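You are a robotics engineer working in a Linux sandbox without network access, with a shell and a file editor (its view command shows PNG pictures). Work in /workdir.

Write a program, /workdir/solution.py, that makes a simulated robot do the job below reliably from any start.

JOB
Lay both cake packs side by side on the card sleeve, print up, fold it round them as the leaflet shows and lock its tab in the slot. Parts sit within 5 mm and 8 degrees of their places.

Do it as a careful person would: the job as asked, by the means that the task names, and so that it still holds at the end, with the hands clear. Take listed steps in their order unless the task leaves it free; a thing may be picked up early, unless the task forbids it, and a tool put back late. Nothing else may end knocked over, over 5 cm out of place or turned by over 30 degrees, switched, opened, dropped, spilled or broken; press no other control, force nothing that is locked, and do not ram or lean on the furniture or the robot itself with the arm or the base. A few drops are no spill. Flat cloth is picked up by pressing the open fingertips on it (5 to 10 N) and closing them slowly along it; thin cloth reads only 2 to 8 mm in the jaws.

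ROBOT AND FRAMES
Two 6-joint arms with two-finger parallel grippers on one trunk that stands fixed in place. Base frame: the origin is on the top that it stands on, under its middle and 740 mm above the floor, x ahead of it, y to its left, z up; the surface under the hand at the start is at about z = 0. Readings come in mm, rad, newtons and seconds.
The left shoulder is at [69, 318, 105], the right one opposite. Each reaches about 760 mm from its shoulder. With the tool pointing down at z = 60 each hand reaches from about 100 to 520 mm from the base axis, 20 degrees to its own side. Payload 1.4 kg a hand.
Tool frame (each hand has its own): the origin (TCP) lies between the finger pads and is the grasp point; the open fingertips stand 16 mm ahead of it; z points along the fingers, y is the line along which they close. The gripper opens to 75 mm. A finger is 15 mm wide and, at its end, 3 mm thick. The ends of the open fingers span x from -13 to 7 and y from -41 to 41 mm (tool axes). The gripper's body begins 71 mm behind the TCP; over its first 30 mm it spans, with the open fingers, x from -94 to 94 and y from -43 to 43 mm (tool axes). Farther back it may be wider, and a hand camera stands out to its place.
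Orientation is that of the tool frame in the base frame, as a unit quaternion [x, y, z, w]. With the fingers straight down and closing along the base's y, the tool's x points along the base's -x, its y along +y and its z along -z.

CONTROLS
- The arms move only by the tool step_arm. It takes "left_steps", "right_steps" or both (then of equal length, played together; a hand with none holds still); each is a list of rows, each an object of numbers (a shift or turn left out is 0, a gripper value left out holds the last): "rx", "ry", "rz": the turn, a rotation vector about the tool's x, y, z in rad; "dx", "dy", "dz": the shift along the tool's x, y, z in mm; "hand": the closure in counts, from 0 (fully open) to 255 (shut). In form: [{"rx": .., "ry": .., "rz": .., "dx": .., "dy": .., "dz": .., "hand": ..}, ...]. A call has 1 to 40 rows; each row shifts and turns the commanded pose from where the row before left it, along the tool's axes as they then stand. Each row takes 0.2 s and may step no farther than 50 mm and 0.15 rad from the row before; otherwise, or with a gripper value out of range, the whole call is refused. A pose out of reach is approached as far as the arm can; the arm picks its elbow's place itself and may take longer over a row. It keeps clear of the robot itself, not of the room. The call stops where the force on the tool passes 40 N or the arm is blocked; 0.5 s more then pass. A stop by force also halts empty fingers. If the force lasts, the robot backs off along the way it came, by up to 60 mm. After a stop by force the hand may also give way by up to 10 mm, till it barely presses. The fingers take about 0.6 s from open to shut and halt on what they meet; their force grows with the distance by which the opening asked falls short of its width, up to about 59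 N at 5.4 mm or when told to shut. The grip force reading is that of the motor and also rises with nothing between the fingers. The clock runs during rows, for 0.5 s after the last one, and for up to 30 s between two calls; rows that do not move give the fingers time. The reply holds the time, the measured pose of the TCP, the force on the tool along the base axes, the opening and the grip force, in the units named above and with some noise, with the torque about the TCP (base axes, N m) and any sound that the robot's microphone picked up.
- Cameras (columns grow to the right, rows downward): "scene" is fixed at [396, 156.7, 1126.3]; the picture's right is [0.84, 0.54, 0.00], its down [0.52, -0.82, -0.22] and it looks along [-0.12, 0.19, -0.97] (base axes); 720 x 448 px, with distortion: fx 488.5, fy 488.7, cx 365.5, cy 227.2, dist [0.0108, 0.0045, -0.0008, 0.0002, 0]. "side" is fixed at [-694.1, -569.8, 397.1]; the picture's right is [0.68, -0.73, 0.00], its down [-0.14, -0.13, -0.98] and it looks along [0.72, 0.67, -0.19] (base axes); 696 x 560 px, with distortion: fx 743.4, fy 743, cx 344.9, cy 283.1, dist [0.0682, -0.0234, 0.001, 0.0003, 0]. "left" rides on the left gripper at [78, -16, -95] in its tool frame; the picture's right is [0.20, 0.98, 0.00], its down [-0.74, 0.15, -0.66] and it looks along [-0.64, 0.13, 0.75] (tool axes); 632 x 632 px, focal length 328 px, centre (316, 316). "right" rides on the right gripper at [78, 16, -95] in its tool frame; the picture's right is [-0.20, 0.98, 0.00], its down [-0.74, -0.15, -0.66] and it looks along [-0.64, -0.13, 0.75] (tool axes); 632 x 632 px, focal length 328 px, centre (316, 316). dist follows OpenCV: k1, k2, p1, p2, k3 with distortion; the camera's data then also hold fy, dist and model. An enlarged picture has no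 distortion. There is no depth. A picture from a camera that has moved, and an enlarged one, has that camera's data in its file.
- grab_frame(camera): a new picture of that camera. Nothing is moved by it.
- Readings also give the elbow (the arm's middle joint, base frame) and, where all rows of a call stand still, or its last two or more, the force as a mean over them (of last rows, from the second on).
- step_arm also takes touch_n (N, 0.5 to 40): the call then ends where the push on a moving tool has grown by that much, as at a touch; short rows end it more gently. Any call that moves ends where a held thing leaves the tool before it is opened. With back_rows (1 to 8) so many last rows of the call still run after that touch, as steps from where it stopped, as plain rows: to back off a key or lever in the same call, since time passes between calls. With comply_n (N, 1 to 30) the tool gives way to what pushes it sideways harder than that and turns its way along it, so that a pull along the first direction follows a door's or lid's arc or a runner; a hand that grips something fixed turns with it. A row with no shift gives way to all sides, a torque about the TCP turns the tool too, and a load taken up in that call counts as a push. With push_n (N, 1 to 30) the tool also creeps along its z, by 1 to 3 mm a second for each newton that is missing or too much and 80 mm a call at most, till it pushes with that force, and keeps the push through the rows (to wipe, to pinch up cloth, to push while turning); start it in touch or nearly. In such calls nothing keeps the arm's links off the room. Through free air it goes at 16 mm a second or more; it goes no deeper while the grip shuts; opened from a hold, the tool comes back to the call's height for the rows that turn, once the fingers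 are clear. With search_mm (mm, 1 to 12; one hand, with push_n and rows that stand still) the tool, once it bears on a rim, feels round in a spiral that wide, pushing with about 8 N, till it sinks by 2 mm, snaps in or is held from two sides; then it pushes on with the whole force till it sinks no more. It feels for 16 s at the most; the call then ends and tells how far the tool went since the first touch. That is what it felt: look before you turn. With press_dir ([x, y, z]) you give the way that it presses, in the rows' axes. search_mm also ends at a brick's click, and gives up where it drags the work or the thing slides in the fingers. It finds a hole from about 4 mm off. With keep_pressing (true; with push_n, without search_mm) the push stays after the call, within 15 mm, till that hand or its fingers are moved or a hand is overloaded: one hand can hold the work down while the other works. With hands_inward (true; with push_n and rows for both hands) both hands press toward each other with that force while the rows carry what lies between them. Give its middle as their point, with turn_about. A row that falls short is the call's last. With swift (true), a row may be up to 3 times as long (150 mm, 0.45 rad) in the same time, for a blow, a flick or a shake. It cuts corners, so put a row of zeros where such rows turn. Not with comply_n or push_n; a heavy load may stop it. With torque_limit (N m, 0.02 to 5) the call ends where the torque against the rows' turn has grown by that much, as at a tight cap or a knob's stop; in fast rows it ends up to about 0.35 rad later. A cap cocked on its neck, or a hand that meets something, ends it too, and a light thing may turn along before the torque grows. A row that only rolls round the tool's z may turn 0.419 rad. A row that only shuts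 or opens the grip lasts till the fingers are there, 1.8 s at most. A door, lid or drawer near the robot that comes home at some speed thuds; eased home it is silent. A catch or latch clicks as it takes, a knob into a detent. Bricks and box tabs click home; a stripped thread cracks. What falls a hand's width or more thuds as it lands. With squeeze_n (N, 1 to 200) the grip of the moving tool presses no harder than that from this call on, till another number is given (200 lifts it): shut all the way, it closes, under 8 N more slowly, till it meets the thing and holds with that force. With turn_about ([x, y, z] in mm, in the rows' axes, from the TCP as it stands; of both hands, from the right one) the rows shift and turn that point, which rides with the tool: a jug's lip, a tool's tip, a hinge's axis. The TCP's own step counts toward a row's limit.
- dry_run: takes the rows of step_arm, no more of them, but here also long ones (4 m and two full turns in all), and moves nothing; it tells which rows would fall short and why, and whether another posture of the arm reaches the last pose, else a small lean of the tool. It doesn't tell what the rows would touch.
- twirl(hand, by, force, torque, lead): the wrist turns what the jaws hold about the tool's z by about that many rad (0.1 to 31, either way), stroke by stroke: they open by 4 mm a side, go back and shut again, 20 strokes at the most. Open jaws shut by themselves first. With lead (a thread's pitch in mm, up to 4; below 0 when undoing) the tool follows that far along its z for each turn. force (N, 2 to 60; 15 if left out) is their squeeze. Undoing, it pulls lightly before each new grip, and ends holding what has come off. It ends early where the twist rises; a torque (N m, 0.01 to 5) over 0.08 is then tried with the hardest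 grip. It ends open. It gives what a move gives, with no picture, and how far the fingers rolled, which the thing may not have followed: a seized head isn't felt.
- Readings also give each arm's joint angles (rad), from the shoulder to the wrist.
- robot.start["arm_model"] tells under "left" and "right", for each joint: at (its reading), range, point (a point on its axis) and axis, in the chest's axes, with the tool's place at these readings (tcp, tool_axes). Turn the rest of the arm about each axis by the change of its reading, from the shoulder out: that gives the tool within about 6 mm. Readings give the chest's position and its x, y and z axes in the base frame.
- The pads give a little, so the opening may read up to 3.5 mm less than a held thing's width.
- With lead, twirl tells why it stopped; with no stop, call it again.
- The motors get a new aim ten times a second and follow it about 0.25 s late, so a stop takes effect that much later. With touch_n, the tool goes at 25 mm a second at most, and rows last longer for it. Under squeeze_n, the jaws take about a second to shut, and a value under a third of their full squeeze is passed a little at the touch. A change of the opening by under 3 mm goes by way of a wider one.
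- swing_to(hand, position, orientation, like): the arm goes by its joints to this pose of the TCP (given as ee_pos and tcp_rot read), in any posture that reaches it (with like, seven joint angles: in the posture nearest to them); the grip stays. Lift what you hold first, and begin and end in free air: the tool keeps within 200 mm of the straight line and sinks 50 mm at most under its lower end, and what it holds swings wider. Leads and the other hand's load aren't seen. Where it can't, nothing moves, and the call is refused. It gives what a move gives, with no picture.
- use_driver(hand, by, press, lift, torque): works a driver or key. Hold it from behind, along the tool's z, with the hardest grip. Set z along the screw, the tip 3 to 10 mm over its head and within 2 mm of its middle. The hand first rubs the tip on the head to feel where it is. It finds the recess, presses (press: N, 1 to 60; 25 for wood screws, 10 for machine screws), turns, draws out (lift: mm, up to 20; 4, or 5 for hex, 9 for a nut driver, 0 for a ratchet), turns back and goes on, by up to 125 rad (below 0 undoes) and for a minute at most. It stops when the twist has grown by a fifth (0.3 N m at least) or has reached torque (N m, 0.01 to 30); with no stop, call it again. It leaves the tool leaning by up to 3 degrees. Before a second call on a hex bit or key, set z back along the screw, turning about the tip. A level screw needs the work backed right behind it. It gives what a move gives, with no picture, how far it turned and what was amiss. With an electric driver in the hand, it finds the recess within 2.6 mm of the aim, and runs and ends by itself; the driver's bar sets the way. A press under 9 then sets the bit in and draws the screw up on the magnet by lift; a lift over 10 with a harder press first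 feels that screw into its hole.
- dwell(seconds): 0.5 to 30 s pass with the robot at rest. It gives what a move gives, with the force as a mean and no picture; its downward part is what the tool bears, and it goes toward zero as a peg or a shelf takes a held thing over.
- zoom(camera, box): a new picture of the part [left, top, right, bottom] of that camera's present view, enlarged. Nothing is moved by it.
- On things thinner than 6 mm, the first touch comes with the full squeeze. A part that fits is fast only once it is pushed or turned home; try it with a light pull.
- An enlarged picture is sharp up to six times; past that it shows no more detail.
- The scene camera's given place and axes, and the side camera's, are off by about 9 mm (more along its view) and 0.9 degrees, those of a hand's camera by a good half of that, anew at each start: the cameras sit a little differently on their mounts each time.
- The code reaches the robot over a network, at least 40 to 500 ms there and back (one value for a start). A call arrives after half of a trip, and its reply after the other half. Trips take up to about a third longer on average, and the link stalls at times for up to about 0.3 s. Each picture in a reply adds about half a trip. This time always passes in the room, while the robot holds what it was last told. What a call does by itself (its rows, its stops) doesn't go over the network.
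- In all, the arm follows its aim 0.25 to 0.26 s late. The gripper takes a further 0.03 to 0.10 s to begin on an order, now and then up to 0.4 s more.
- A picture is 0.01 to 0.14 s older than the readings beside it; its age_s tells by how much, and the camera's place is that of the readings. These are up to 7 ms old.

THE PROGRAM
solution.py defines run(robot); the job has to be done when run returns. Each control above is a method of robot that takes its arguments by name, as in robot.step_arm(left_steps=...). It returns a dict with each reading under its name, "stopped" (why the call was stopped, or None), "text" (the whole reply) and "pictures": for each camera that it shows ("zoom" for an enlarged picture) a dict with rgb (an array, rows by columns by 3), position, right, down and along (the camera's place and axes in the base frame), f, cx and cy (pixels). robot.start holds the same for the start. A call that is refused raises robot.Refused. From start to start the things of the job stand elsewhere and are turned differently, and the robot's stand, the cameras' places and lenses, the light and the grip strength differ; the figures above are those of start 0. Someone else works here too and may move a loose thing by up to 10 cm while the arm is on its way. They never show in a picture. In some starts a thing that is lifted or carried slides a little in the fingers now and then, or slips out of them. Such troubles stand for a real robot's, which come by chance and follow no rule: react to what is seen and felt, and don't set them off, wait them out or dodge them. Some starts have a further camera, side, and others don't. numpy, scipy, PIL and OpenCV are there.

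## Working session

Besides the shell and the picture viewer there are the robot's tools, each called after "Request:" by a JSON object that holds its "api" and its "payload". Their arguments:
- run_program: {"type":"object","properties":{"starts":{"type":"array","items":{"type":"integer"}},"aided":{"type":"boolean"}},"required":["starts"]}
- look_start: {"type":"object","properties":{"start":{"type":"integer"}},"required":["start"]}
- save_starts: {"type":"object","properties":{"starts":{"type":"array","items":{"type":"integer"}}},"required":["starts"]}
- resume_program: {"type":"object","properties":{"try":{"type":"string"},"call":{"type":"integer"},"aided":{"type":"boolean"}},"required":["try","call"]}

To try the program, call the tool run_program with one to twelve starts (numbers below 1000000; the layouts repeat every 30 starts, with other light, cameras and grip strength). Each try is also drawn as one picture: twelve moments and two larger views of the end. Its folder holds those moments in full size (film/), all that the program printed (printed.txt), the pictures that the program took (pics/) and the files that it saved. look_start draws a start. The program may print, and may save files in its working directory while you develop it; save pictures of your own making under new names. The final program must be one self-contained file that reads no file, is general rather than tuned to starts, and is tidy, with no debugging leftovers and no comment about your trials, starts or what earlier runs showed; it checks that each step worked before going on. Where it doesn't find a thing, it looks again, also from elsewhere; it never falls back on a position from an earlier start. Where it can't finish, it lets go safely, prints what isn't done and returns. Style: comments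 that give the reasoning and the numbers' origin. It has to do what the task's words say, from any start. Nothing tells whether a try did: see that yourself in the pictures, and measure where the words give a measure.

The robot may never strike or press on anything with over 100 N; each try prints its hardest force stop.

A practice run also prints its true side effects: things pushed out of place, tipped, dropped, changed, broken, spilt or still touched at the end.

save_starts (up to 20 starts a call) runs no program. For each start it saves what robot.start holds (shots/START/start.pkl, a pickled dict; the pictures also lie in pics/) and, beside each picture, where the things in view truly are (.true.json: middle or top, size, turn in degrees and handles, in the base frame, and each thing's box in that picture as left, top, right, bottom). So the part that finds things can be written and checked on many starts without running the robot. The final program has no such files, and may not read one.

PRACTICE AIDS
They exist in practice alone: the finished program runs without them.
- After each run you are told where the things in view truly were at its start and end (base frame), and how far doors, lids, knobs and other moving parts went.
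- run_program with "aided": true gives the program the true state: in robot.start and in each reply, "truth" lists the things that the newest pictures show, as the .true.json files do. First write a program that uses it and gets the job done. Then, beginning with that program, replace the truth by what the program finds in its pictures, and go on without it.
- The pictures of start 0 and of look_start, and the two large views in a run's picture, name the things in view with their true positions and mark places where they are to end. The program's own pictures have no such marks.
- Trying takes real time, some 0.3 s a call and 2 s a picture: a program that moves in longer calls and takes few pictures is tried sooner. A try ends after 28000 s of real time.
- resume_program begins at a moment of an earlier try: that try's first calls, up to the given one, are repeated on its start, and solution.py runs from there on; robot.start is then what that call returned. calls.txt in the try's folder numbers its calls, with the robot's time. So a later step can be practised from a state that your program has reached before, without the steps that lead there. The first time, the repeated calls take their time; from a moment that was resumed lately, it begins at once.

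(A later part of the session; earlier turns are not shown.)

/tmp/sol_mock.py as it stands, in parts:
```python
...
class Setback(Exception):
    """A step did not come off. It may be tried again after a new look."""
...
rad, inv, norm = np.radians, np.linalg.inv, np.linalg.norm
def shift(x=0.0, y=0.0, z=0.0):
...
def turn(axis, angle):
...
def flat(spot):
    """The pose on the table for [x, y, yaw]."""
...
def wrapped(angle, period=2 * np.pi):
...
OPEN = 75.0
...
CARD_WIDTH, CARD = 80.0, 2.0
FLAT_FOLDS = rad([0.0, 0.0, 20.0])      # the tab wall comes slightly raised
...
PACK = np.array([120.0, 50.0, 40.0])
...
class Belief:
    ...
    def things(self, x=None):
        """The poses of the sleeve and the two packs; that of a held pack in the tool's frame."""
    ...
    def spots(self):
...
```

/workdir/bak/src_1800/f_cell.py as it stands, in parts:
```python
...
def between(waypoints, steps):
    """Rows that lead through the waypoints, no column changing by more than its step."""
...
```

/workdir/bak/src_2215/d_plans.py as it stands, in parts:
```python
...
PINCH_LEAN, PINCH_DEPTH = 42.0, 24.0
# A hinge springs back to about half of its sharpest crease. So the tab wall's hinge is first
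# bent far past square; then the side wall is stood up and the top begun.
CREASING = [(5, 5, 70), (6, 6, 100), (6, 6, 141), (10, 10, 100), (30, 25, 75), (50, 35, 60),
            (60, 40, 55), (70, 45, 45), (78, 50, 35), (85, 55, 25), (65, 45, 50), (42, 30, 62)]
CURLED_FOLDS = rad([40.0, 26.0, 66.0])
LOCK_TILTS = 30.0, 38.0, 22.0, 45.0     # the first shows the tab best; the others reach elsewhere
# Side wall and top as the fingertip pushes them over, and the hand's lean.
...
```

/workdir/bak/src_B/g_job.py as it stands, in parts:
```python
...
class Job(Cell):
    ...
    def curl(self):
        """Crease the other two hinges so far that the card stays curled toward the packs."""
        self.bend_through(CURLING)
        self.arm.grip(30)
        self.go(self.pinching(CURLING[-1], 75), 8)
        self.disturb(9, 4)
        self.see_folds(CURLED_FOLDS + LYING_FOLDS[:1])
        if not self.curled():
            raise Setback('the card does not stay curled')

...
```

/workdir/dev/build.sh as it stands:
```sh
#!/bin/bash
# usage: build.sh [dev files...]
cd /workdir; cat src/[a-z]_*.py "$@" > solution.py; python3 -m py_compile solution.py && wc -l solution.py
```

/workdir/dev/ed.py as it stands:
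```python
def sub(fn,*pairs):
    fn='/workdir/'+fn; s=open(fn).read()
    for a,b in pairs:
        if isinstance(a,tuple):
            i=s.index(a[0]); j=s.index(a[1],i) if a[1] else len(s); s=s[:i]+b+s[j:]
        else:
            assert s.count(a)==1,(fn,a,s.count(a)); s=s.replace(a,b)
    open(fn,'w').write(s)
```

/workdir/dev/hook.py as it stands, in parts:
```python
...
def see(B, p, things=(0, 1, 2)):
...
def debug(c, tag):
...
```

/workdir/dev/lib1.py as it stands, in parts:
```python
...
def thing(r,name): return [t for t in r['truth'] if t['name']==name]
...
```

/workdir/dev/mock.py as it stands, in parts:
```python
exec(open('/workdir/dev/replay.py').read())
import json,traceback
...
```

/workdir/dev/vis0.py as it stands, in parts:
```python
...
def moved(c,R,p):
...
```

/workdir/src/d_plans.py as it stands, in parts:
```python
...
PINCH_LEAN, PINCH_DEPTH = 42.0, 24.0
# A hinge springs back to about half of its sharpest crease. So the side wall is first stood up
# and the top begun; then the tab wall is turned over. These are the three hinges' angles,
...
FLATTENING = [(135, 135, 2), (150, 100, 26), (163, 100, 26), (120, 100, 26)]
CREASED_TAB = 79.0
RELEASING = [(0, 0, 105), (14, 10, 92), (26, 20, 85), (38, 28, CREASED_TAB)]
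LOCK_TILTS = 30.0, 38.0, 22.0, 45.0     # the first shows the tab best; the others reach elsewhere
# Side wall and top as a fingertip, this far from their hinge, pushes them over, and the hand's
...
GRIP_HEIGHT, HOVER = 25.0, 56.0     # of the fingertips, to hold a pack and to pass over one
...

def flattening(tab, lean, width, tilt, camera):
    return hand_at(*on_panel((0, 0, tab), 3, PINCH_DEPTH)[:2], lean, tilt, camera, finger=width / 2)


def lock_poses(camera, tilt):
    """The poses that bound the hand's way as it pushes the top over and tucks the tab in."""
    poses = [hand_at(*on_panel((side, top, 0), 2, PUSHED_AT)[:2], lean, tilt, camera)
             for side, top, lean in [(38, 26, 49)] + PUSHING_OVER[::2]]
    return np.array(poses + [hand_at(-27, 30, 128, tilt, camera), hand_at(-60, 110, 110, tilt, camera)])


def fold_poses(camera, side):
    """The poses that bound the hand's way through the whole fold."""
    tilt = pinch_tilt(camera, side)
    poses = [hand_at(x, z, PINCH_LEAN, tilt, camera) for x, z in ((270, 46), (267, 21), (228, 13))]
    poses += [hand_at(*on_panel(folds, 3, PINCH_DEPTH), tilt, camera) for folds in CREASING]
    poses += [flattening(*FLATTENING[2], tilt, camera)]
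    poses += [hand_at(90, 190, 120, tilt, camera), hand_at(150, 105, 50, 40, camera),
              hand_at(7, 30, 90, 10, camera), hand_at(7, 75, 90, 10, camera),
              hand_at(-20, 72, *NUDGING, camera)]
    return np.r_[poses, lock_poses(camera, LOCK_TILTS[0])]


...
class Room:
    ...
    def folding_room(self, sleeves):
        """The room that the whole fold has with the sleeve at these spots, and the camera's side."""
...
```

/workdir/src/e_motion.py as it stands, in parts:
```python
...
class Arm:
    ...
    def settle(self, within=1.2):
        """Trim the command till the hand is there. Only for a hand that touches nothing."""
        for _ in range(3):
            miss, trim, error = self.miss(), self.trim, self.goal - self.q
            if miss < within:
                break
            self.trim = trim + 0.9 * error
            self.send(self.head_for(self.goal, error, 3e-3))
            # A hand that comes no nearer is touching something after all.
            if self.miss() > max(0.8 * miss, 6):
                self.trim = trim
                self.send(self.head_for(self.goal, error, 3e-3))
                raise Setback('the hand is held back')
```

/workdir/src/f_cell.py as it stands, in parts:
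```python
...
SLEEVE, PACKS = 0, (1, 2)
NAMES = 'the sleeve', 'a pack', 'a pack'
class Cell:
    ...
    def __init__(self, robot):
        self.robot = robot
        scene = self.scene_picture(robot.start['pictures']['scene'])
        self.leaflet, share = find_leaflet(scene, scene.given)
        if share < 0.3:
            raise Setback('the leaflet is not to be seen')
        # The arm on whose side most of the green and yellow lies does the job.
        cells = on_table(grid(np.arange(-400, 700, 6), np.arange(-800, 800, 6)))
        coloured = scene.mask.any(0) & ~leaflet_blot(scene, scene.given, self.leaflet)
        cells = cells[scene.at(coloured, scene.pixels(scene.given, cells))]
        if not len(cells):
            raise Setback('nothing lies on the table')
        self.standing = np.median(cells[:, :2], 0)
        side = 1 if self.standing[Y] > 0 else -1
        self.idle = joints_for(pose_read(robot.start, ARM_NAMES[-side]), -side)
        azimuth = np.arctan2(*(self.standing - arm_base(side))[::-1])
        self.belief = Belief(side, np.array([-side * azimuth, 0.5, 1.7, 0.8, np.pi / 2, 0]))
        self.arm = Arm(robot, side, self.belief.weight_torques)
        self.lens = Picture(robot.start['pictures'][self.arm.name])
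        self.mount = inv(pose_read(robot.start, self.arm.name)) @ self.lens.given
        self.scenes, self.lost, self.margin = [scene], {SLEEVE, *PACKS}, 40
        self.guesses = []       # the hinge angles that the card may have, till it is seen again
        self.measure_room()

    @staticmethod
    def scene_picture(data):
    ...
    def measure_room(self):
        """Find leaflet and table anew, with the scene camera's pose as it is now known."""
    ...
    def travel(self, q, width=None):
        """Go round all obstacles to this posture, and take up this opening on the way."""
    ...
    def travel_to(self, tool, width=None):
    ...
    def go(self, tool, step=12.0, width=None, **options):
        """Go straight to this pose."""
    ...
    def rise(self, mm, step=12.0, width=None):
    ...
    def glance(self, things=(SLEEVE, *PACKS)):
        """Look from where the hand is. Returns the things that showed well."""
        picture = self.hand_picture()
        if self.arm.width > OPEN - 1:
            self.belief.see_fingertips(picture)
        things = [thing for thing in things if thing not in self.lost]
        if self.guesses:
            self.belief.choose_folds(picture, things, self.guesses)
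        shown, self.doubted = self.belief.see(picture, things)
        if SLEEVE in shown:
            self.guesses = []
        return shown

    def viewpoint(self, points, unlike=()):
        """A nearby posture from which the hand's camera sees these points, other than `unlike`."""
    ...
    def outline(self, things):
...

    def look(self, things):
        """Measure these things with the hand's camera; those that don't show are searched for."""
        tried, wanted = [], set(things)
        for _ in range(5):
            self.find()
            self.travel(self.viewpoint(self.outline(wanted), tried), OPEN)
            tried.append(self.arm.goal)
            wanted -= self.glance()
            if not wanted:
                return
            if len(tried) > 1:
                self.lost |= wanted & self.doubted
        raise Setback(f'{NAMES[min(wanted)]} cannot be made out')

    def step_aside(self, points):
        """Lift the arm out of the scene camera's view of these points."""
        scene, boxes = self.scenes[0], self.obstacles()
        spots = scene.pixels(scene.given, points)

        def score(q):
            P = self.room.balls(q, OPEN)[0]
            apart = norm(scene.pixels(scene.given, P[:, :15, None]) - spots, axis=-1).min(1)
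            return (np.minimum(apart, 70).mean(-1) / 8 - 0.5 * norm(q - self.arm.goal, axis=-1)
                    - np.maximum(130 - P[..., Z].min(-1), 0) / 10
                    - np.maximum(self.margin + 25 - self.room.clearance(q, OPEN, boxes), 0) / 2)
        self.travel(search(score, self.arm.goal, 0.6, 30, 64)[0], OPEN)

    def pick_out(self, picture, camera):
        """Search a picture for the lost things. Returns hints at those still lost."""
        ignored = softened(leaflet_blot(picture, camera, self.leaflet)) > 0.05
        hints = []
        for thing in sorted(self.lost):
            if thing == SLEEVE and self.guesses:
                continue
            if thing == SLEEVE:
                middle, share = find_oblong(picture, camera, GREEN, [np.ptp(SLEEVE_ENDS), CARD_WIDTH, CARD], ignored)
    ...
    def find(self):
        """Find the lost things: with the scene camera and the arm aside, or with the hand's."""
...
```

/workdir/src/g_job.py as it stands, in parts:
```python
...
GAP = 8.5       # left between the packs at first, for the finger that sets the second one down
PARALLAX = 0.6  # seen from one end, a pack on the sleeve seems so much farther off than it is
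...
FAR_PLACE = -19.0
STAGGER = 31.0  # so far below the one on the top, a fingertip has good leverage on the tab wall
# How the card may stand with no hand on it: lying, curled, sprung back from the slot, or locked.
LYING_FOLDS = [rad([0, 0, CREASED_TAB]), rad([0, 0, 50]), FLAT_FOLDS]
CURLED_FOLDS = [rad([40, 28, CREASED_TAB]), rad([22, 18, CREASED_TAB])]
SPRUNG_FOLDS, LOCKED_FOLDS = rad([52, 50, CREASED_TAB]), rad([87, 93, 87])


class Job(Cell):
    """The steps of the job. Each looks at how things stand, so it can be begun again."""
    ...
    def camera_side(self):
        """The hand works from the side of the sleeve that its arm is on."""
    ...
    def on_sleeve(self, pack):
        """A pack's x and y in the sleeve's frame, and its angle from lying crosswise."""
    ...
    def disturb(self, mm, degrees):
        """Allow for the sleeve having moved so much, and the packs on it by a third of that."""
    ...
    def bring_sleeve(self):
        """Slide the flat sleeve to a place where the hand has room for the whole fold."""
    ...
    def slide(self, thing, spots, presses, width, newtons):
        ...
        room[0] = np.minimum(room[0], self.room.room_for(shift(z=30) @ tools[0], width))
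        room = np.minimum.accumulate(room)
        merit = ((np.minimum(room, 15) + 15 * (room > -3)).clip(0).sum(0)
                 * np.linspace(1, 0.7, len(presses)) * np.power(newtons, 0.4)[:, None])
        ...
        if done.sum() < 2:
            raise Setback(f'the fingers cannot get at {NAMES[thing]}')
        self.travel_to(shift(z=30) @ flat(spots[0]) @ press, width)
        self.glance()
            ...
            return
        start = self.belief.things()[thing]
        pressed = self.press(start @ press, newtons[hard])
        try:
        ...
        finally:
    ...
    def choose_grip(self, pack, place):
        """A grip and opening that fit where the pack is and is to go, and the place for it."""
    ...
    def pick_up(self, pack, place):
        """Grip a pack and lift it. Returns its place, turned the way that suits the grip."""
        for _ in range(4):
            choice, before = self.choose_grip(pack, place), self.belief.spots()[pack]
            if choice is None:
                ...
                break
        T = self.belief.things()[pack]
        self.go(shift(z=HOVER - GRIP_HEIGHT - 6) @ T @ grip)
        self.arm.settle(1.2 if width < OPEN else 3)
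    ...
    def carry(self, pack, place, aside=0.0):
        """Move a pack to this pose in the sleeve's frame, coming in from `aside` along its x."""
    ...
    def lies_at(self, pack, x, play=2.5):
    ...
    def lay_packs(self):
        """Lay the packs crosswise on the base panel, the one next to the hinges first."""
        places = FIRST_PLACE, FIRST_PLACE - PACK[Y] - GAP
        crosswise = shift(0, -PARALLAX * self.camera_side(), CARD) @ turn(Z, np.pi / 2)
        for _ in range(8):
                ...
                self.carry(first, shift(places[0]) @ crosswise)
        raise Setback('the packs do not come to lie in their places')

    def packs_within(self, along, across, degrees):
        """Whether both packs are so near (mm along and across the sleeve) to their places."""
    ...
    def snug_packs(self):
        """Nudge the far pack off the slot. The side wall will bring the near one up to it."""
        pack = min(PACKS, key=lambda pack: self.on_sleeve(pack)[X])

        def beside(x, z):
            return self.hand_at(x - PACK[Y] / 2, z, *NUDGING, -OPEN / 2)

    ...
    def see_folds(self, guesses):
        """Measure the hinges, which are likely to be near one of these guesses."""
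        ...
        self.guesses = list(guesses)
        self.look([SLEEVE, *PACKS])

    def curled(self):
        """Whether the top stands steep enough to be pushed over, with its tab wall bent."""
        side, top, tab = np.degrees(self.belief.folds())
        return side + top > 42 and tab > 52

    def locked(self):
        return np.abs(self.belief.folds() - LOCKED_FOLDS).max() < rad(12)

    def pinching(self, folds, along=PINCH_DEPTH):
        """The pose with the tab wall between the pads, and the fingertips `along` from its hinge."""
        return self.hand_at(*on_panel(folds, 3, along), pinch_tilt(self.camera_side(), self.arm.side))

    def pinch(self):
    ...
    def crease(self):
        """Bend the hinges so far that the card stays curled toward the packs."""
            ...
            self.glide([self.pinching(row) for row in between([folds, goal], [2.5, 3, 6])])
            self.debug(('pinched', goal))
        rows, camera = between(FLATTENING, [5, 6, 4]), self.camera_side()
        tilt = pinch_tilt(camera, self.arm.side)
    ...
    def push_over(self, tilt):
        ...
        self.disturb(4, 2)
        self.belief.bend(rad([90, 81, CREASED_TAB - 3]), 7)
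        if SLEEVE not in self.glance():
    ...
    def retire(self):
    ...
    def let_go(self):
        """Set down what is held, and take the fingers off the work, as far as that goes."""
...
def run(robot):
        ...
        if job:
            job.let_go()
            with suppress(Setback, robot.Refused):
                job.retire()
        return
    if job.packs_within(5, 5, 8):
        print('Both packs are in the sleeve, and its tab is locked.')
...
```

```bash
cd /workdir; cat src/c_belief.py; sed -n '1,20p' bak/src_2215/g_job.py; sed -n '/def lock/,/def retire/p' bak/src_2215/g_job.py
```

```text
# -------------------------------------------------------------------- calibrating by sight

def fingertip(picture, near):
    """The top of the dark finger near this pixel, or None without a plain table behind it."""
    left, top = np.rint(near).astype(int) - 32
    patch = cv2.resize(picture.light[top:top + 64, left:left + 64], None, fx=4, fy=4,
                       interpolation=cv2.INTER_CUBIC)
    behind, finger = np.median(patch[:40]), np.percentile(patch[-60:], 10)
    if behind < 0.6 or finger > 0.55 * behind:
        return None
    rows, columns = np.nonzero(patch < (behind + finger) / 2)
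    if rows.min() < 20:
        return None
    apex = np.array([columns[rows < rows.min() + 6].mean(), rows.min()]) / 4 - 0.4 + [left, top]
    around = apex + [[-8, -2], [0, -6], [8, -2]]
    plain = max(np.abs(picture.at(hue, around)).max() for hue in picture.hue) < 0.12
    return apex if plain and picture.at(picture.dark, apex + [0, 7]) else None


# That top is the corner of the finger's end next to the camera, in the tool's frame.
FINGERTIPS = np.array([[6.3, -39.0, 15.8], [6.3, 39.0, 15.8]])


def first_hit(boxes, eye, points):
    """For rays from the eye through points: the first box met and its colour there, or -1."""
    local = inv(boxes)
    start = placed(local, eye[None])
    ray = placed(local, points) - start + 1e-9
    a, b = (BOX_HALF[:, None] - start) / ray, (-BOX_HALF[:, None] - start) / ray
    enter, leave = np.minimum(a, b), np.maximum(a, b).min(-1)
    face, enter = enter.argmax(-1), enter.max(-1)
    enter[(enter > leave) | (leave < 0)] = np.inf
    box = np.where(np.isfinite(enter.min(0)), enter.argmin(0), -1)
    # The card's cut edges are brown: its long sides, and its two ends where they face the eye.
    ends = np.array([start[0, 0, X] < 0, False, False, start[3, 0, X] > 0, False, False])
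    face = np.choose(box.clip(0), face)
    cut = (BOX_COLOUR[box] == GREEN) & ((face == Y) | (face == X) & ends[box])
    return box, np.where(cut | (box < 0), -1, BOX_COLOUR[box])


def edge_points():
    """Rows along the boxes' edges, 4 mm apart: the box, a point and the point 1 mm on."""
    rows = []
    for box, along, a, b in grid(range(6), range(3), [-1, 1], [-1, 1]).astype(int):
        half = BOX_HALF[box]
        P = np.tile(np.roll([0.0, a, b], along) * half, (int(half[along] / 2), 1))
        P[:, along] = np.linspace(-1, 1, len(P)) * (half[along] - 2.5)
        rows.append(np.c_[np.full(len(P), box), P, P + np.eye(3)[along]])
    return np.concatenate(rows)


EDGES = edge_points()


class Outline:
    """The points of the boxes' edges at which a camera sees their green or yellow end."""

    def __init__(self, picture, camera, boxes, things, blind):
        rows = EDGES[np.isin(BOX_THING[EDGES[:, 0].astype(int)], things)]
        self.box, eye = rows[:, 0].astype(int), camera[:3, 3]
        world = self.points(boxes, rows[:, 1:4])
        uv = picture.pixels(camera, world)
        normal = (picture.pixels(camera, self.points(boxes, rows[:, 4:])) - uv)[:, ::-1] * [1, -1]
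        length = norm(normal, axis=-1)
        at = np.flatnonzero(picture.shows(uv, 8) & (length > 0.15) & ~picture.at(blind, uv))
        normal /= np.maximum(length, 1e-9)[:, None]

        def seen(pixels):
            """Whether the box and its colour show this far out from the edge."""
            size = norm(world[at] - eye, axis=-1, keepdims=True) / picture.focal[0]
            box, colour = first_hit(boxes, eye, world[at] + pixels * size * normal[at] @ camera[:3, :2].T)
            return box == self.box[at], colour == BOX_COLOUR[self.box[at]]

        (box_in, colour_in), (box_out, colour_out) = seen(-0.3), seen(0.3)
        normal[at[colour_out]] *= -1
        at = at[(box_in | box_out) & (colour_in != colour_out)]
        for pixels in -4, -2, 1.5, 3:
            at = at[seen(pixels)[1] == (pixels < 0)]
        self.box, self.local, self.normal = self.box[at], rows[at, 1:4], normal[at]
        self.colour, self.thing = BOX_COLOUR[self.box], BOX_THING[self.box]

    def points(self, boxes, local):
        T = boxes[..., self.box, :3, :]
        return (T[..., :3] * local[:, None]).sum(-1) + T[..., 3]

    def pixels(self, picture, camera, boxes):
        return picture.pixels(camera, self.points(boxes, self.local))

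    def measure(self, picture, uv, reach):
        """How far out (pixels) each edge really lies, nan if not found; and which are hidden."""
        steps = np.arange(-reach - 4, reach + 5)
        line = uv[:, None] + steps[:, None] * self.normal[:, None]

        def along(image):
            return map_coordinates(image, line[..., ::-1].transpose(2, 0, 1), order=1, mode='nearest')

        def runs(values, first, last):
            return np.mean([values[:, k:k + 2 * reach + 1] for k in range(first + 4, last + 5)], 0)

        green = (self.colour == GREEN)[:, None]
        u, v = along(picture.hue[0]), along(picture.hue[1])
        hue = np.where(green, u * (v > -0.15), v * (u < 0.15))
        inside, outside = runs(hue, -3, -2), runs(hue, 2, 3)
        dark = picture.at(picture.dark, line, True)
        clear = runs(dark, -4, 4) == 0
        edge = (inside > np.where(green, 0.25, 0.15)) & (outside < 0.55 * inside) & clear
        steep = (runs(hue, -2, -1) - runs(hue, 1, 2)) * edge / (1 + (steps[4:-4] / reach) ** 2 / 2)
        best = steep.argmax(-1)
        tint = np.where(green, along(picture.tint[GREEN]), along(picture.tint[YELLOW]))
        tint = np.take_along_axis(tint, best[:, None] + np.arange(1, 8), -1)
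        high, low = tint[:, :2].mean(-1, keepdims=True), tint[:, -2:].mean(-1, keepdims=True)
        # The share of the thing in the three middle pixels tells where between them it ends.
        share = np.clip((tint[:, 2:-2] - low) / np.maximum(high - low, 1e-3), -0.2, 1.2).sum(-1)
        found = (steep.max(-1) > 0.06) & ((high - low)[:, 0] > 0.02)
        return np.where(found, best - reach - 1.5 + share, np.nan), ~clear[:, reach]


class Belief:
    """One Kalman filter for the errors of arm and cameras and for the places of the things.

    The hand camera measures things and fingertips in the same picture, so what it leaves
    open (a shift of the whole world) doesn't matter for handling them.
    """
    # The parts of the state and their spreads at first, after the errors stated for this robot.
    PARTS = dict(offsets=rad([2, 2, 2, 4.5, 4.5, 3]),       # of the joints' readings
                 sag=rad([0, 0.15, 0.3, 1.2, 1.2, 0]),      # of the joints, per N m of weight
                 gains=[0.004] * 6,
                 shift=[15] * 3,
                 mount=[4] * 3 + [rad(0.5)] * 3,
                 scene=[8, 8, 12] + [rad(0.7)] * 3,
                 things=[0] * 18,                           # six for each, from its anchor
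                 folds=[0, 0, rad(1)],
                 wander=[1.5] * 3 + [rad(0.3)] * 3,         # of the hand; holds only near a posture
                 jitter=[0.2] * 3 + [rad(0.08)] * 3,        # new in each picture
                 swell=[0.3] * 2)                           # of green and yellow outlines, likewise
    SPREAD = np.concatenate(list(PARTS.values()))
    AT = {name: slice(end - len(part), end) for (name, part), end
          in zip(PARTS.items(), np.cumsum([len(part) for part in PARTS.values()]))}
    FRESH = slice(AT['jitter'].start, None)
    SWELL = np.array([-0.45, -0.8])     # pixels: rounded, shaded edges show a little inside

    def __init__(self, side, middle):
        self.side = side
        self.x, self.P = np.zeros(len(self.SPREAD)), np.diag(self.SPREAD ** 2)
        self.x[self.AT['folds']] = FLAT_FOLDS
        self.anchors = np.array([np.eye(4)] * 3)
        self.held = None
        self.middle = middle    # a posture amid the work, round which the errors are laid out
        self.middle_load = self.weight_torques(middle)

    def weight_torques(self, q):
        """N m on the joints; the masses (kg) are estimates for an arm of this size."""
        frames = links(q, self.side)
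        masses = [(1.47, [0, 0, 132]), (0.98, [122, 0, 30]), (0.87, [54, 0, 0]), (0.65, [-44, 0, -106])]
        middles = [placed(T, [at])[..., 0, :] for T, (_, at) in zip(frames, masses)]
        joints = [(T[..., :3, 3], T[..., :3, Y]) for T in frames[:3]]
        joints.append((placed(frames[2], [[74, 0, 0]])[..., 0, :], self.side * frames[2][..., :3, Z]))
        torques = np.zeros(q.shape)
        for j, (point, axis) in enumerate(joints):
            lever = sum(mass * (middle - point) for (mass, _), middle in zip(masses[j:], middles[j:]))
            torques[..., j + 1] = (np.cross(lever, [0, 0, -9.81e-3]) * axis).sum(-1)
        return torques

    def errors(self, q, x):
        """What has to be added to the joints' readings, and the shift of the whole arm."""
        offsets = x[..., self.AT['offsets']]
        joints = (offsets + x[..., self.AT['sag']] * (self.weight_torques(q) - self.middle_load)
                  + x[..., self.AT['gains']] * (q - self.middle))
        moved = links(self.middle + offsets, self.side)[-1] - links(self.middle, self.side)[-1]
        return joints, shift(*np.moveaxis(x[..., self.AT['shift']] - moved[..., :3, 3], -1, 0))

    def tool(self, q, x=None):
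        """The true pose of the tool at these readings of the joints."""
        x = self.x if x is None else x
        joints, moved = self.errors(q, x)
        return moved @ links(q + joints, self.side)[-1] @ pose(x[..., self.AT['wander']])

    def readings_for(self, tool):
        """What the joints read when the tool truly has this pose."""
        tool = inv(self.errors(self.middle, self.x)[1]) @ tool @ inv(pose(self.x[self.AT['wander']]))
        q = true = joints_for(tool, self.side)
        for _ in range(2):
            q = true - self.errors(np.nan_to_num(q), self.x)[0]
        return q

    def things(self, x=None):
        """The poses of the sleeve and the two packs; that of a held pack in the tool's frame."""
        x = self.x if x is None else x
        return self.anchors @ pose(x[..., self.AT['things']].reshape(x.shape[:-1] + (3, 6)))

    def spots(self):
        return spot_of(self.things())

    def folds(self):
        return self.x[self.AT['folds']]

    def boxes(self, q, x=None):
        x = self.x if x is None else x
        things = self.things(x)
        if self.held:
            things[..., self.held, :, :] = self.tool(q, x) @ things[..., self.held, :, :]
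        return np.concatenate([things[..., :1, :, :] @ panel_frames(x[..., self.AT['folds']]),
                               things[..., 1:, :, :] @ shift(z=PACK[Z] / 2)], -3)

    def camera(self, picture, x=None):
        x = self.x if x is None else x
        jitter = pose(x[..., self.AT['jitter']])
        if picture.mount is None:
            return picture.given @ pose(x[..., self.AT['scene']]) @ jitter
        return self.tool(picture.joints, x) @ jitter @ picture.mount @ pose(x[..., self.AT['mount']])

    def leave(self, distance):
        """The joints move this far (rad), so what held for the last posture fades."""
        at, kept = self.AT['wander'], np.exp(-distance / 1.2)
        self.x[at] *= kept
        self.P[at] *= kept
        self.P[:, at] *= kept
        self.P[at, at] += (1 - kept ** 2) * np.diag(self.SPREAD[at] ** 2)

    def loosen(self, thing, mm, degrees):
        """Allow for a thing having slid and turned by about so much, with what lies on it."""
        things = self.things()
        slopes = np.zeros((len(self.x), 3))
        for other, T in enumerate(inv(things[thing]) @ things):
            riding = thing == 0 and other != self.held and (np.abs(T[:2, 3]) < [60, 30]).all()
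            if other == thing or riding:
                at = self.AT['things'].start + 6 * other
                slopes[at:at + 2] = T[:2, :2].T @ [[1, 0, -T[Y, 3]], [0, 1, T[X, 3]]]
                slopes[at + 5, 2] = 1
        self.P += slopes @ np.diag([mm, mm, rad(degrees)]) ** 2 @ slopes.T

    def put(self, thing, T, spread=(0,) * 6):
        """Start a thing anew at this pose."""
        at = self.AT['things'].start + 6 * thing + np.arange(6)
        self.anchors[thing], self.x[at] = T, 0
        self.P[at] = self.P[:, at] = 0
        self.P[at, at] = np.square(spread)

    def bend(self, folds, degrees):
        """Start the hinges anew at these angles."""
        at = self.AT['folds']
        self.x[at] = folds
        self.P[at] = self.P[:, at] = 0
        self.P[at, at] = np.eye(3) * rad(degrees) ** 2

    def pin_world(self):
        """Fix the world's shift and turn on the table, which the hand's camera would let drift."""
        at = [self.AT['offsets'].start, self.AT['shift'].start + X, self.AT['shift'].start + Y]
        self.P = self.P - self.P[:, at] @ np.linalg.solve(self.P[np.ix_(at, at)], self.P[at])
        self.P[at] = self.P[:, at] = 0

    def roots(self):
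        """Independent steps of one standard deviation each, as rows."""
        scale = np.sqrt(np.diag(self.P)) + 1e-9
        values, vectors = np.linalg.eigh(self.P / scale / scale[:, None])
        return (vectors * np.sqrt(np.abs(values)) * scale[:, None]).T[values > 1e-9]

    def predict(self, picture, outline, x):
        return outline.pixels(picture, self.camera(picture, x), self.boxes(picture.joints, x))

    def rough_fit(self, picture, outline, roots):
        """The state that lays the outlines on their colours, wherever these lie."""
        uv = self.predict(picture, outline, self.x + np.r_[0 * roots[:1], 0.01 * roots])
        basis, sizes, motions = np.linalg.svd((uv[1:] - uv[0]).reshape(len(roots), -1) / 0.01,
                                              full_matrices=False)
        count = int((sizes / np.sqrt(len(outline.box)) > 1.5).sum())
        if not count:
            return self.x
        steps = basis[:, :count].T @ roots
        depth = []
        for mask in picture.mask & ~picture.blind:
            mask = cv2.morphologyEx(mask.astype(np.uint8), cv2.MORPH_CLOSE, np.ones((7, 7)))
            depth.append(cv2.distanceTransform(mask, cv2.DIST_L2, 3)
                         - cv2.distanceTransform(1 - mask, cv2.DIST_L2, 3))
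        some = slice(None, None, len(outline.box) // 120 + 1)
        green, normal = outline.colour[some] == GREEN, outline.normal[some]
        hidden = picture.dark | picture.blind

        def scorer(width):
            def level(at):
                value = np.where(green, picture.at(depth[GREEN], at), picture.at(depth[YELLOW], at))
                return np.tanh(value / width) * ~picture.at(hidden, at, True)

            def score(z):
                at = self.predict(picture, outline, self.x + z @ steps)[:, some]
                fit = 1.4 * level(at - normal * width) - level(at + normal * width)
                return 40 * fit.mean(-1) - 0.5 * (z ** 2).sum(-1)
            return score

        wide = sizes[0] / np.sqrt(len(outline.box))
        z = search(scorer(np.clip(wide / 3, 4, 10)), np.zeros(count), 1.0, 30, 20 * min(count, 6))[0]
        near = np.minimum(6 * np.sqrt(len(outline.box)) / sizes[:count], 1)
        return self.x + search(scorer(4), z, near, 15, 48)[0] @ steps

    def fit(self, picture, things):
        """The state and covariance after this picture, and each thing's edges: found, expected."""
        roots, x = self.roots(), self.x

        def outline_at(x):
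            return Outline(picture, self.camera(picture, x), self.boxes(picture.joints, x),
                           things, picture.blind)

        outline = outline_at(x)
        if len(outline.box) > 10:
            x = self.rough_fit(picture, outline, roots)
        z = np.linalg.lstsq(roots.T, x - self.x, rcond=None)[0]
        for reach in (9, 5, 3):
            outline = outline_at(x)
            uv = self.predict(picture, outline, x)
            out, hidden = outline.measure(picture, uv, reach)
            found = np.isfinite(out)
            seen = uv + np.nan_to_num(out)[:, None] * outline.normal
            for _ in range(3):
                near = x + np.r_[0 * roots[:1], 1e-3 * roots]
                off = ((self.predict(picture, outline, near) - seen) * outline.normal).sum(-1)
                off += (near[:, self.AT['swell']] + self.SWELL)[:, outline.colour]
                slopes = (off[1:] - off[0]) / 1e-3
                # Edges are good to about 0.7 pixels; those much farther off are something else.
                weights = found / 0.7 ** 2 / (1 + (off[0] / (reach / 3)) ** 2) ** 2
                normal = np.eye(len(z)) + (slopes * weights) @ slopes.T
                z = np.linalg.solve(normal, (slopes * weights) @ (z @ slopes - off[0]))
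                x = self.x + z @ roots
        good = found & (np.abs(off[0]) < 2.0)
        counts = [np.bincount(outline.thing[kept], minlength=3) for kept in (good, good | ~hidden)]
        return x, roots.T @ np.linalg.solve(normal, roots), *counts

    def choose_folds(self, picture, things, guesses):
        """Start the hinges anew at the guess that fits this picture best."""
        merits = []
        for guess in guesses:
            self.bend(guess, 8)
            _, _, found, expected = self.fit(picture, things)
            merits.append(2 * found.sum() - expected.sum())
        merits[0] += 6      # a hinge that doesn't show is taken to be as expected
        self.bend(guesses[np.argmax(merits)], 8)

    def see_fingertips(self, picture):
        def predict(x):
            return picture.pixels(picture.mount @ pose(x[..., self.AT['mount']]), FINGERTIPS)

        for i in range(2):
            uv = predict(self.x + np.r_[[0 * self.x], 1e-4 * np.eye(len(self.x))])[:, i]
            seen = fingertip(picture, uv[0])
            if seen is not None:
                self.correct(seen - uv[0], (uv[1:] - uv[0]).T / 1e-4, 1.2)

    def correct(self, surprise, slopes, spread):
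        """A plain Kalman step, left out if the surprise is beyond belief."""
        S = slopes @ self.P @ slopes.T + spread ** 2 * np.eye(len(surprise))
        if surprise @ np.linalg.solve(S, surprise) < 20:
            gain = self.P @ slopes.T @ inv(S)
            self.x, self.P = self.x + gain @ surprise, self.P - gain @ S @ gain.T

    def see(self, picture, things=(0, 1, 2)):
        """Take a picture in. Returns the things that it shows well, and those that it belies."""
        x, P, found, expected = self.fit(picture, things)
        for thing in things:
            if expected[thing] > 12 and found[thing] < 0.8 * expected[thing] and thing != self.held:
                # Someone may have moved it by up to 10 cm. Believe that if it fits far better.
                before = self.P.copy()
                self.loosen(thing, 50, 20)
                moved = self.fit(picture, things)
                if (moved[2][thing] > max(1.25 * found[thing], 0.7 * moved[3][thing], 20)
                        and moved[2].sum() > found.sum() + 8):
                    x, P, found, expected = moved
                else:
                    self.P = before
        shown = {t for t in things if found[t] > max(0.6 * expected[t], 15)}
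        belied = {t for t in things if expected[t] > 25 and found[t] < 0.45 * expected[t]}
        if shown and belied:
            return self.see(picture, [t for t in things if t not in belied])[0], belied
        if shown:
            self.x, self.P = x, P
            self.x[self.FRESH] = self.P[self.FRESH] = self.P[:, self.FRESH] = 0
            self.P[self.FRESH, self.FRESH] = np.diag(self.SPREAD[self.FRESH] ** 2)
        return shown, belied


# ------------------------------------------------------------------------------------ the job

GAP = 7.0       # left between the packs at first, for the finger that sets the second one down
PARALLAX = 0.6  # seen from one end, a pack on the sleeve seems so much farther off than it is
FIRST_PLACE = 34.0      # the pack next to the hinges is laid 1.5 mm short of the first of them
# The hinges' spring leans the locked sleeve over till its tab wall bears on the far pack. So that
# pack goes as near to the slot as it safely can; 2.5 mm nearer, it would bar the tab's way.
FAR_PLACE = -19.0
STAGGER = 31.0  # so far below the one on the top, a fingertip has good leverage on the tab wall
LOCKED_FOLDS, SPRUNG_FOLDS = rad([86.0, 94.0, 86.0]), rad([55.0, 55.0, 72.0])
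RESTING_FOLDS = [CURLED_FOLDS, FLAT_FOLDS, rad([3, 3, 66]), rad([22, 15, 66]), SPRUNG_FOLDS, LOCKED_FOLDS]


class Job(Cell):
    """The steps of the job. Each looks at how things stand, so it can be begun again."""

    creased = False

    def locked(self):
        return np.abs(self.belief.folds() - LOCKED_FOLDS).max() < rad(12)

    def crease(self):
        """Pinch the tab wall and bend the hinges so far that the card stays curled."""
        if self.curled():
            return
        folds = np.degrees(self.belief.folds())
        tilt = pinch_tilt(self.camera_side(), self.arm.side)
        lean = max(folds.sum(), PINCH_LEAN)

        def astride(along):
            # Opened by 26 mm, with the lower fingertip no nearer to the table than 3 mm.
            x, z, _ = on_panel(folds, 3, along)
            return self.hand_at(x, max(z, 3 + 13 * np.cos(rad(lean))), lean, tilt)

        def pinching(angles):
            return self.hand_at(*on_panel(angles, 3, PINCH_DEPTH), tilt)

        self.travel_to(shift(z=25) @ astride(62), 26)
        self.creased = True
        self.go(astride(62))
        # The hand's errors are other ones in this slanting posture, so it looks once more.
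        self.glance([SLEEVE])
        self.debug(('astride', 62))
        folds = np.degrees(self.belief.folds())
        self.go(astride(45), 6)
        self.arm.settle()
        self.go(astride(18), 8)
        self.debug(('astride', 18))
        # Jaws that shut askew on card that lies on the table jerk it from under the packs.
        # So the lower finger first lifts the wall, till that lies along the pads.
        low, folds = folds + [0, 0, lean - folds.sum()], np.maximum(folds, [18, 14, 0])
        self.go(pinching(low), 3, width=14)
        self.glide([pinching(row) for row in between([low, folds], [1.5, 1.5, 3])])
        self.arm.grip(0, squeeze=15)
        # Card reads 1.1 to 1.4 mm in the jaws, and nothing reads 0.
        pinched = 0.5 < self.arm.width < 4
        self.debug(('pinched', 0))
        for goal in CREASING:
            if not 0.5 < self.arm.width < 4:
                break
            self.glide([pinching(row) for row in between([folds, goal], [2.5, 3, 6])])
            folds = np.array(goal, float)
        self.belief.bend(rad(folds), 8)
        self.debug(('creased', 0))
        self.arm.grip(30 if pinched else 20)
        self.go(self.hand_at(*on_panel(folds, 3, 75), tilt), 8)
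        self.disturb(9, 4)
        self.see_folds(RESTING_FOLDS[:4])
        if not self.curled():
            raise Setback('the card does not stay curled')

    def move_tips(self, top, outer, tilt):
        """Bring one fingertip to `top` and the other to `outer` (x, z)."""
        across = np.subtract(top, outer)
        lean = 90 + np.degrees(np.arctan2(across[1], across[0]))
        # The jaws make a change of under 3 mm by way of a wider opening.
        width = norm(across) if abs(norm(across) - self.arm.width) > 3 else None
        self.go(self.hand_at(*np.add(top, outer) / 2, lean, tilt), 5, width)

    def see_tab(self):
        """Where (x, z) the end of the tab is now."""
        self.disturb(2, 1)
        self.belief.bend(self.belief.folds().copy(), 4)
        if SLEEVE not in self.glance():
            raise Setback('the tab cannot be made out')
        return (panel_frames(self.belief.folds())[3] @ shift(PANELS[3] / 2 + TAB))[[X, Z], 3]

    def nip(self, width, narrower, inward, lift):
        """Close and shift the hand a little, with its fingertips still STAGGER apart in height."""
        tool = self.belief.tool(self.arm.goal)
        lean = np.arcsin(STAGGER / narrower) - np.arcsin(STAGGER / width)
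        pivot = shift(*placed(tool, [[0, 0, TIP]])[0]) @ turn(Z, self.belief.spots()[SLEEVE, 2])
        self.go(pivot @ shift(inward, 0, lift) @ turn(Y, -lean) @ inv(pivot) @ tool, 4, narrower)

    def tuck_in(self, width):
        """Lower the tab into the slot by sight. Returns whether it clicked."""
        # The arm can't make small sideways moves, but the opening can: each mm of closing
        # brings the tab 1.4 mm inward. It sinks 1.5 mm for each mm that the hand does.
        aim, self.arm.clicked = SLOT + 0.3, False
        for _ in range(16):
            x, z = self.see_tab()
            self.debug(('tab', x, z, aim))
            if self.arm.clicked:
                break
            if z < 7.5 and abs(aim - x) < 0.8:
                hover = self.belief.tool(self.arm.goal)
                self.glide(shift(z=np.array([-0.4, -0.7, -0.7]) * z) @ hover,
                           force=np.outer([0, 0.5, 1], 3 * DOWN))
                if self.arm.clicked:
                    break
                aim -= np.clip(self.see_tab()[0] - SLOT, -1.5, 1.5)
                self.debug(('missed', aim))
                self.go(shift(z=1.5) @ hover, 3)
            elif z < CARD + 0.7:
                self.rise(max(self.arm.miss() - 3, 2.5))
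            else:
                narrower = np.clip(width - np.clip((aim - x) / 1.4, -4, 4), 42, 66)
                inward = min(aim - x, 3) if width == narrower == 42 else 0
                self.nip(width, narrower, inward, np.clip((5.5 - z) / 1.5, -8, 0))
                width = narrower
        return self.arm.clicked

    def push_over(self, tilt):
        """Lay the top over the packs with one fingertip, and open the hand beside it."""
        side, top = np.degrees(self.belief.folds()[:2])
        stages = [(side, top, np.interp(side + top, [48, 66, 160], [38, 50, 76]))]
        stages += [stage for stage in PUSHING_OVER if stage[0] + stage[1] > side + top + 10]
        self.travel_to(self.hand_at(*on_panel((side, top, 0), 2, 68, 28)[:2], stages[0][2], tilt + 6), 0)
        self.disturb(2, 1)
        self.belief.bend(SPRUNG_FOLDS, 8)
        self.glide([self.hand_at(*on_panel((side, top, 0), 2, 68, 3)[:2], lean, tilt)
                    for side, top, lean in between([stages[0]] + stages, [2.5, 3, 3])])
        self.arm.settle(2)
        self.debug(('square', 0))
        # A sliding fingertip would drag the top along. So the hand shifts as it opens, and the
        # jaws, which follow their orders sooner than the arm, get them a row later.
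        x, z, _ = on_panel((*PUSHING_OVER[-1][:2], 0), 2, 68, 3)
        widths = np.r_[0:72:6, 66]
        holding = [self.hand_at(x, z, PUSHING_OVER[-1][2], tilt, width / 2) for width in widths[1:]]
        self.glide(holding, widths[:-1])
        self.disturb(4, 2)
        self.belief.bend(rad([88, 84, 66]), 7)
        if SLEEVE not in self.glance():
            self.belief.bend(SPRUNG_FOLDS, 8)
            raise Setback('the top cannot be made out')
        self.debug(('square', 1))

    def lock(self):
        """Push the curled card over the packs and steer the tab into the slot."""
        if self.locked():
            return
        self.crease()
        tilt = max(LOCK_TILTS, key=lambda tilt: min(
            self.room.room_for(self.sleeve() @ lock_poses(self.camera_side(), tilt), 40).min(), 5))
        self.push_over(tilt)
        # One fingertip holds the top down, but still 12 mm above the packs so that the tab
        # clears the lip. The other comes down beyond the tab wall's hinge and bends that square.
        top = np.array([-3.0, 56.0])
        for outer in (-68, 66), (-68, 48), (-66, 36), (-58, 28), (-51, top[1] - STAGGER):
            self.move_tips(top, outer, tilt)
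        self.belief.bend(rad([86, 87, 87]), 5)
        clicked = self.tuck_in(norm(top - outer))
        self.go(self.hand_at(top[X], 52, 110, tilt, 32), 6, width=64)
        self.go(self.hand_at(-28, 120, 110, tilt, 32))
        self.see_folds([LOCKED_FOLDS, SPRUNG_FOLDS][::1 if clicked else -1])
        if not self.locked():
            raise Setback('the tab did not lock')

    def retire(self):
```

```bash
cd /workdir; cp -r src bak/src_C; cat > /tmp/e.py <<'EOF'
import sys; sys.path.insert(0,'/workdir/dev')
from ed import sub
sub('src/d_plans.py',
 (('# A hinge springs back to about half', 'LOCK_TILTS ='),
  '''# A hinge springs back to about half of its sharpest crease. So the tab wall's hinge is first
# bent far past square; then the side wall is stood up and the top begun. These are the three
# hinges' angles, whose sum is the hand's lean: 165 degrees at the most.
CREASING = [(5, 5, 70), (6, 6, 100), (6, 6, 141), (10, 10, 100), (30, 25, 75), (50, 35, 60),
            (60, 40, 55), (70, 45, 45), (78, 50, 35), (85, 55, 25), (65, 45, 50), (42, 30, 62)]
'''),
 (('def flattening(', 'def lock_poses'), ''),
 ('    poses += [flattening(*FLATTENING[2], tilt, camera)]\n', ''))
sub('src/e_motion.py', ('max(0.8 * miss, 6)', 'max(0.8 * miss, 8)'))
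sub('src/f_cell.py',
 ('''        self.measure_room()

    @staticmethod''', '''        self.doubted = set()    # the things that a picture has belied since they last showed
        self.measure_room()

    @staticmethod'''),
 ('''        shown, self.doubted = self.belief.see(picture, things)
''', '''        shown, self.belied = self.belief.see(picture, things)
        self.doubted = (self.doubted - shown) | self.belied
'''),
 (('    def look(self, things):', '    def step_aside'), '''    def look(self, things):
        """Measure these things and those in doubt; any that are not there are searched for."""
        tried, wanted = [], set(things) | self.doubted
        for _ in range(5):
            self.find()
            self.travel(self.viewpoint(self.outline(wanted), tried), OPEN)
            tried.append(self.arm.goal)
            wanted -= self.glance()
            if len(tried) < 3:
                wanted |= self.doubted
            if not wanted:
                return
            if len(tried) > 1:
                self.lost |= wanted & self.belied
        raise Setback(f'{NAMES[min(wanted)]} cannot be made out')

    def hover(self, tool, width, thing):
        """Go to this pose over a thing. Returns whether everything still lies where it did."""
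        def unmoved():
            change = self.belief.spots() - before
            return np.hypot(norm(change[:, :2], axis=-1), 80 * wrapped(change[:, 2])).max() < 10

        before = self.belief.spots()
        self.travel_to(tool, width)
        # The last look comes this late, because someone may have moved things meanwhile.
        if thing not in self.glance() or self.doubted:
            self.rise(40)
            self.look([thing])
            if not unmoved():
                return False
            self.travel_to(tool, width)
            self.glance()
        return unmoved()

'''))
sub('src/g_job.py',
 (('# How the card may stand with no hand', '\n\nclass Job'), '''# How the card may stand with no hand on it: lying, curled, sprung back from the slot, or locked.
LYING_FOLDS = [FLAT_FOLDS, rad([3, 3, 66])]
CURLED_FOLDS = [rad([40, 26, 66]), rad([22, 15, 66])]
SPRUNG_FOLDS, LOCKED_FOLDS = rad([54, 52, 72]), rad([86, 94, 86])
'''),
 (('        self.travel_to(shift(z=30) @ flat(spots[0]) @ press, width)', '        start = self.belief.things()[thing]'),
  '''        if not self.hover(shift(z=30) @ flat(spots[0]) @ press, width, thing):
            return
'''),
 (('        for _ in range(4):\n            choice, before', '        T = self.belief.things()[pack]\n        self.go(shift(z=HOVER'),
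  '''        for _ in range(5):
            choice = self.choose_grip(pack, place)
            if choice is None:
                return None
            grip, width, turned = choice
            if self.hover(shift(z=HOVER - GRIP_HEIGHT) @ self.belief.things()[pack] @ grip, width, pack):
                break
        else:
            raise Setback('things do not stay where they are')
'''),
 (('        crosswise = shift(0, -PARALLAX', "        raise Setback('the packs do not come"), '''        self.look([SLEEVE, *PACKS])
        for _ in range(8):
            if not self.creased and self.room.folding_room(self.belief.spots()[:1])[0] < -8:
                self.bring_sleeve()
            first, second = sorted(PACKS, key=lambda pack: norm(self.on_sleeve(pack)[:2] - [36, 0]))
            if self.lies_at(first, places[0], 5) and self.lies_at(second, places[1] + 2.5, 5):
                return
            crosswise = shift(0, -PARALLAX * self.camera_side(), CARD) @ turn(Z, np.pi / 2)
            if self.lies_at(first, places[0]):
                x = self.on_sleeve(first)[X] - PACK[Y] - GAP
                self.carry(second, shift(x) @ crosswise, aside=-15)
            else:
                self.carry(first, shift(places[0]) @ crosswise)
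'''),
 (('        rows, camera = between(FLATTENING', "        if not self.curled():\n            raise Setback('the card does not stay"),
  '''        self.arm.grip(30)
        self.go(self.pinching(CREASING[-1], 75), 8)
        self.disturb(9, 4)
        self.see_folds(CURLED_FOLDS + LYING_FOLDS)
'''),
 ("            self.debug(('pinched', goal))\n", ''),
 ('rad([90, 81, CREASED_TAB - 3])', 'rad([90, 81, 66])'),
 ('''            self.crease()
        tilt = max(''', '''            self.crease()
        # This is the last chance to put right a pack that has been moved.
        if not self.packs_within(7.5, 4.7, 7.5):
            self.lay_packs()
        if min(self.on_sleeve(pack)[X] for pack in PACKS) < FAR_PLACE - 2.2:
            self.snug_packs()
        tilt = max('''),
 ('''        pack = min(PACKS, key=lambda pack: self.on_sleeve(pack)[X])

''', '''        if not self.packs_within(12, 4.7, 7.5):
            self.lay_packs()
        pack = min(PACKS, key=lambda pack: self.on_sleeve(pack)[X])

'''),
 ('''        if job:
            job.let_go()
            with suppress(Setback, robot.Refused):
                job.retire()
''', '''        for step in (Job.let_go, Job.retire) if job else ():
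            with suppress(Setback, robot.Refused):
                step(job)
'''))
EOF
python3 /tmp/e.py; grep -n "CREASED_TAB\|FLATTEN\|RELEASING" src/*; dev/build.sh dev/hook.py
```

```text
2301 solution.py
```

```bash
cd /workdir; cat > /tmp/e.py <<'EOF'
import sys; sys.path.insert(0,'/workdir/dev')
from ed import sub
sub('src/f_cell.py',
 (('            if len(tried) < 3:\n', "        raise Setback(f'{NAMES[min(wanted)]}"), '''            if len(tried) > 1:
                self.lost |= wanted & self.belied
            wanted |= self.doubted
            if not wanted:
                return
'''))
EOF
python3 /tmp/e.py; dev/build.sh dev/hook.py; python3 -m pyflakes solution.py 2>/dev/null | head
```

```text
2300 solution.py
```

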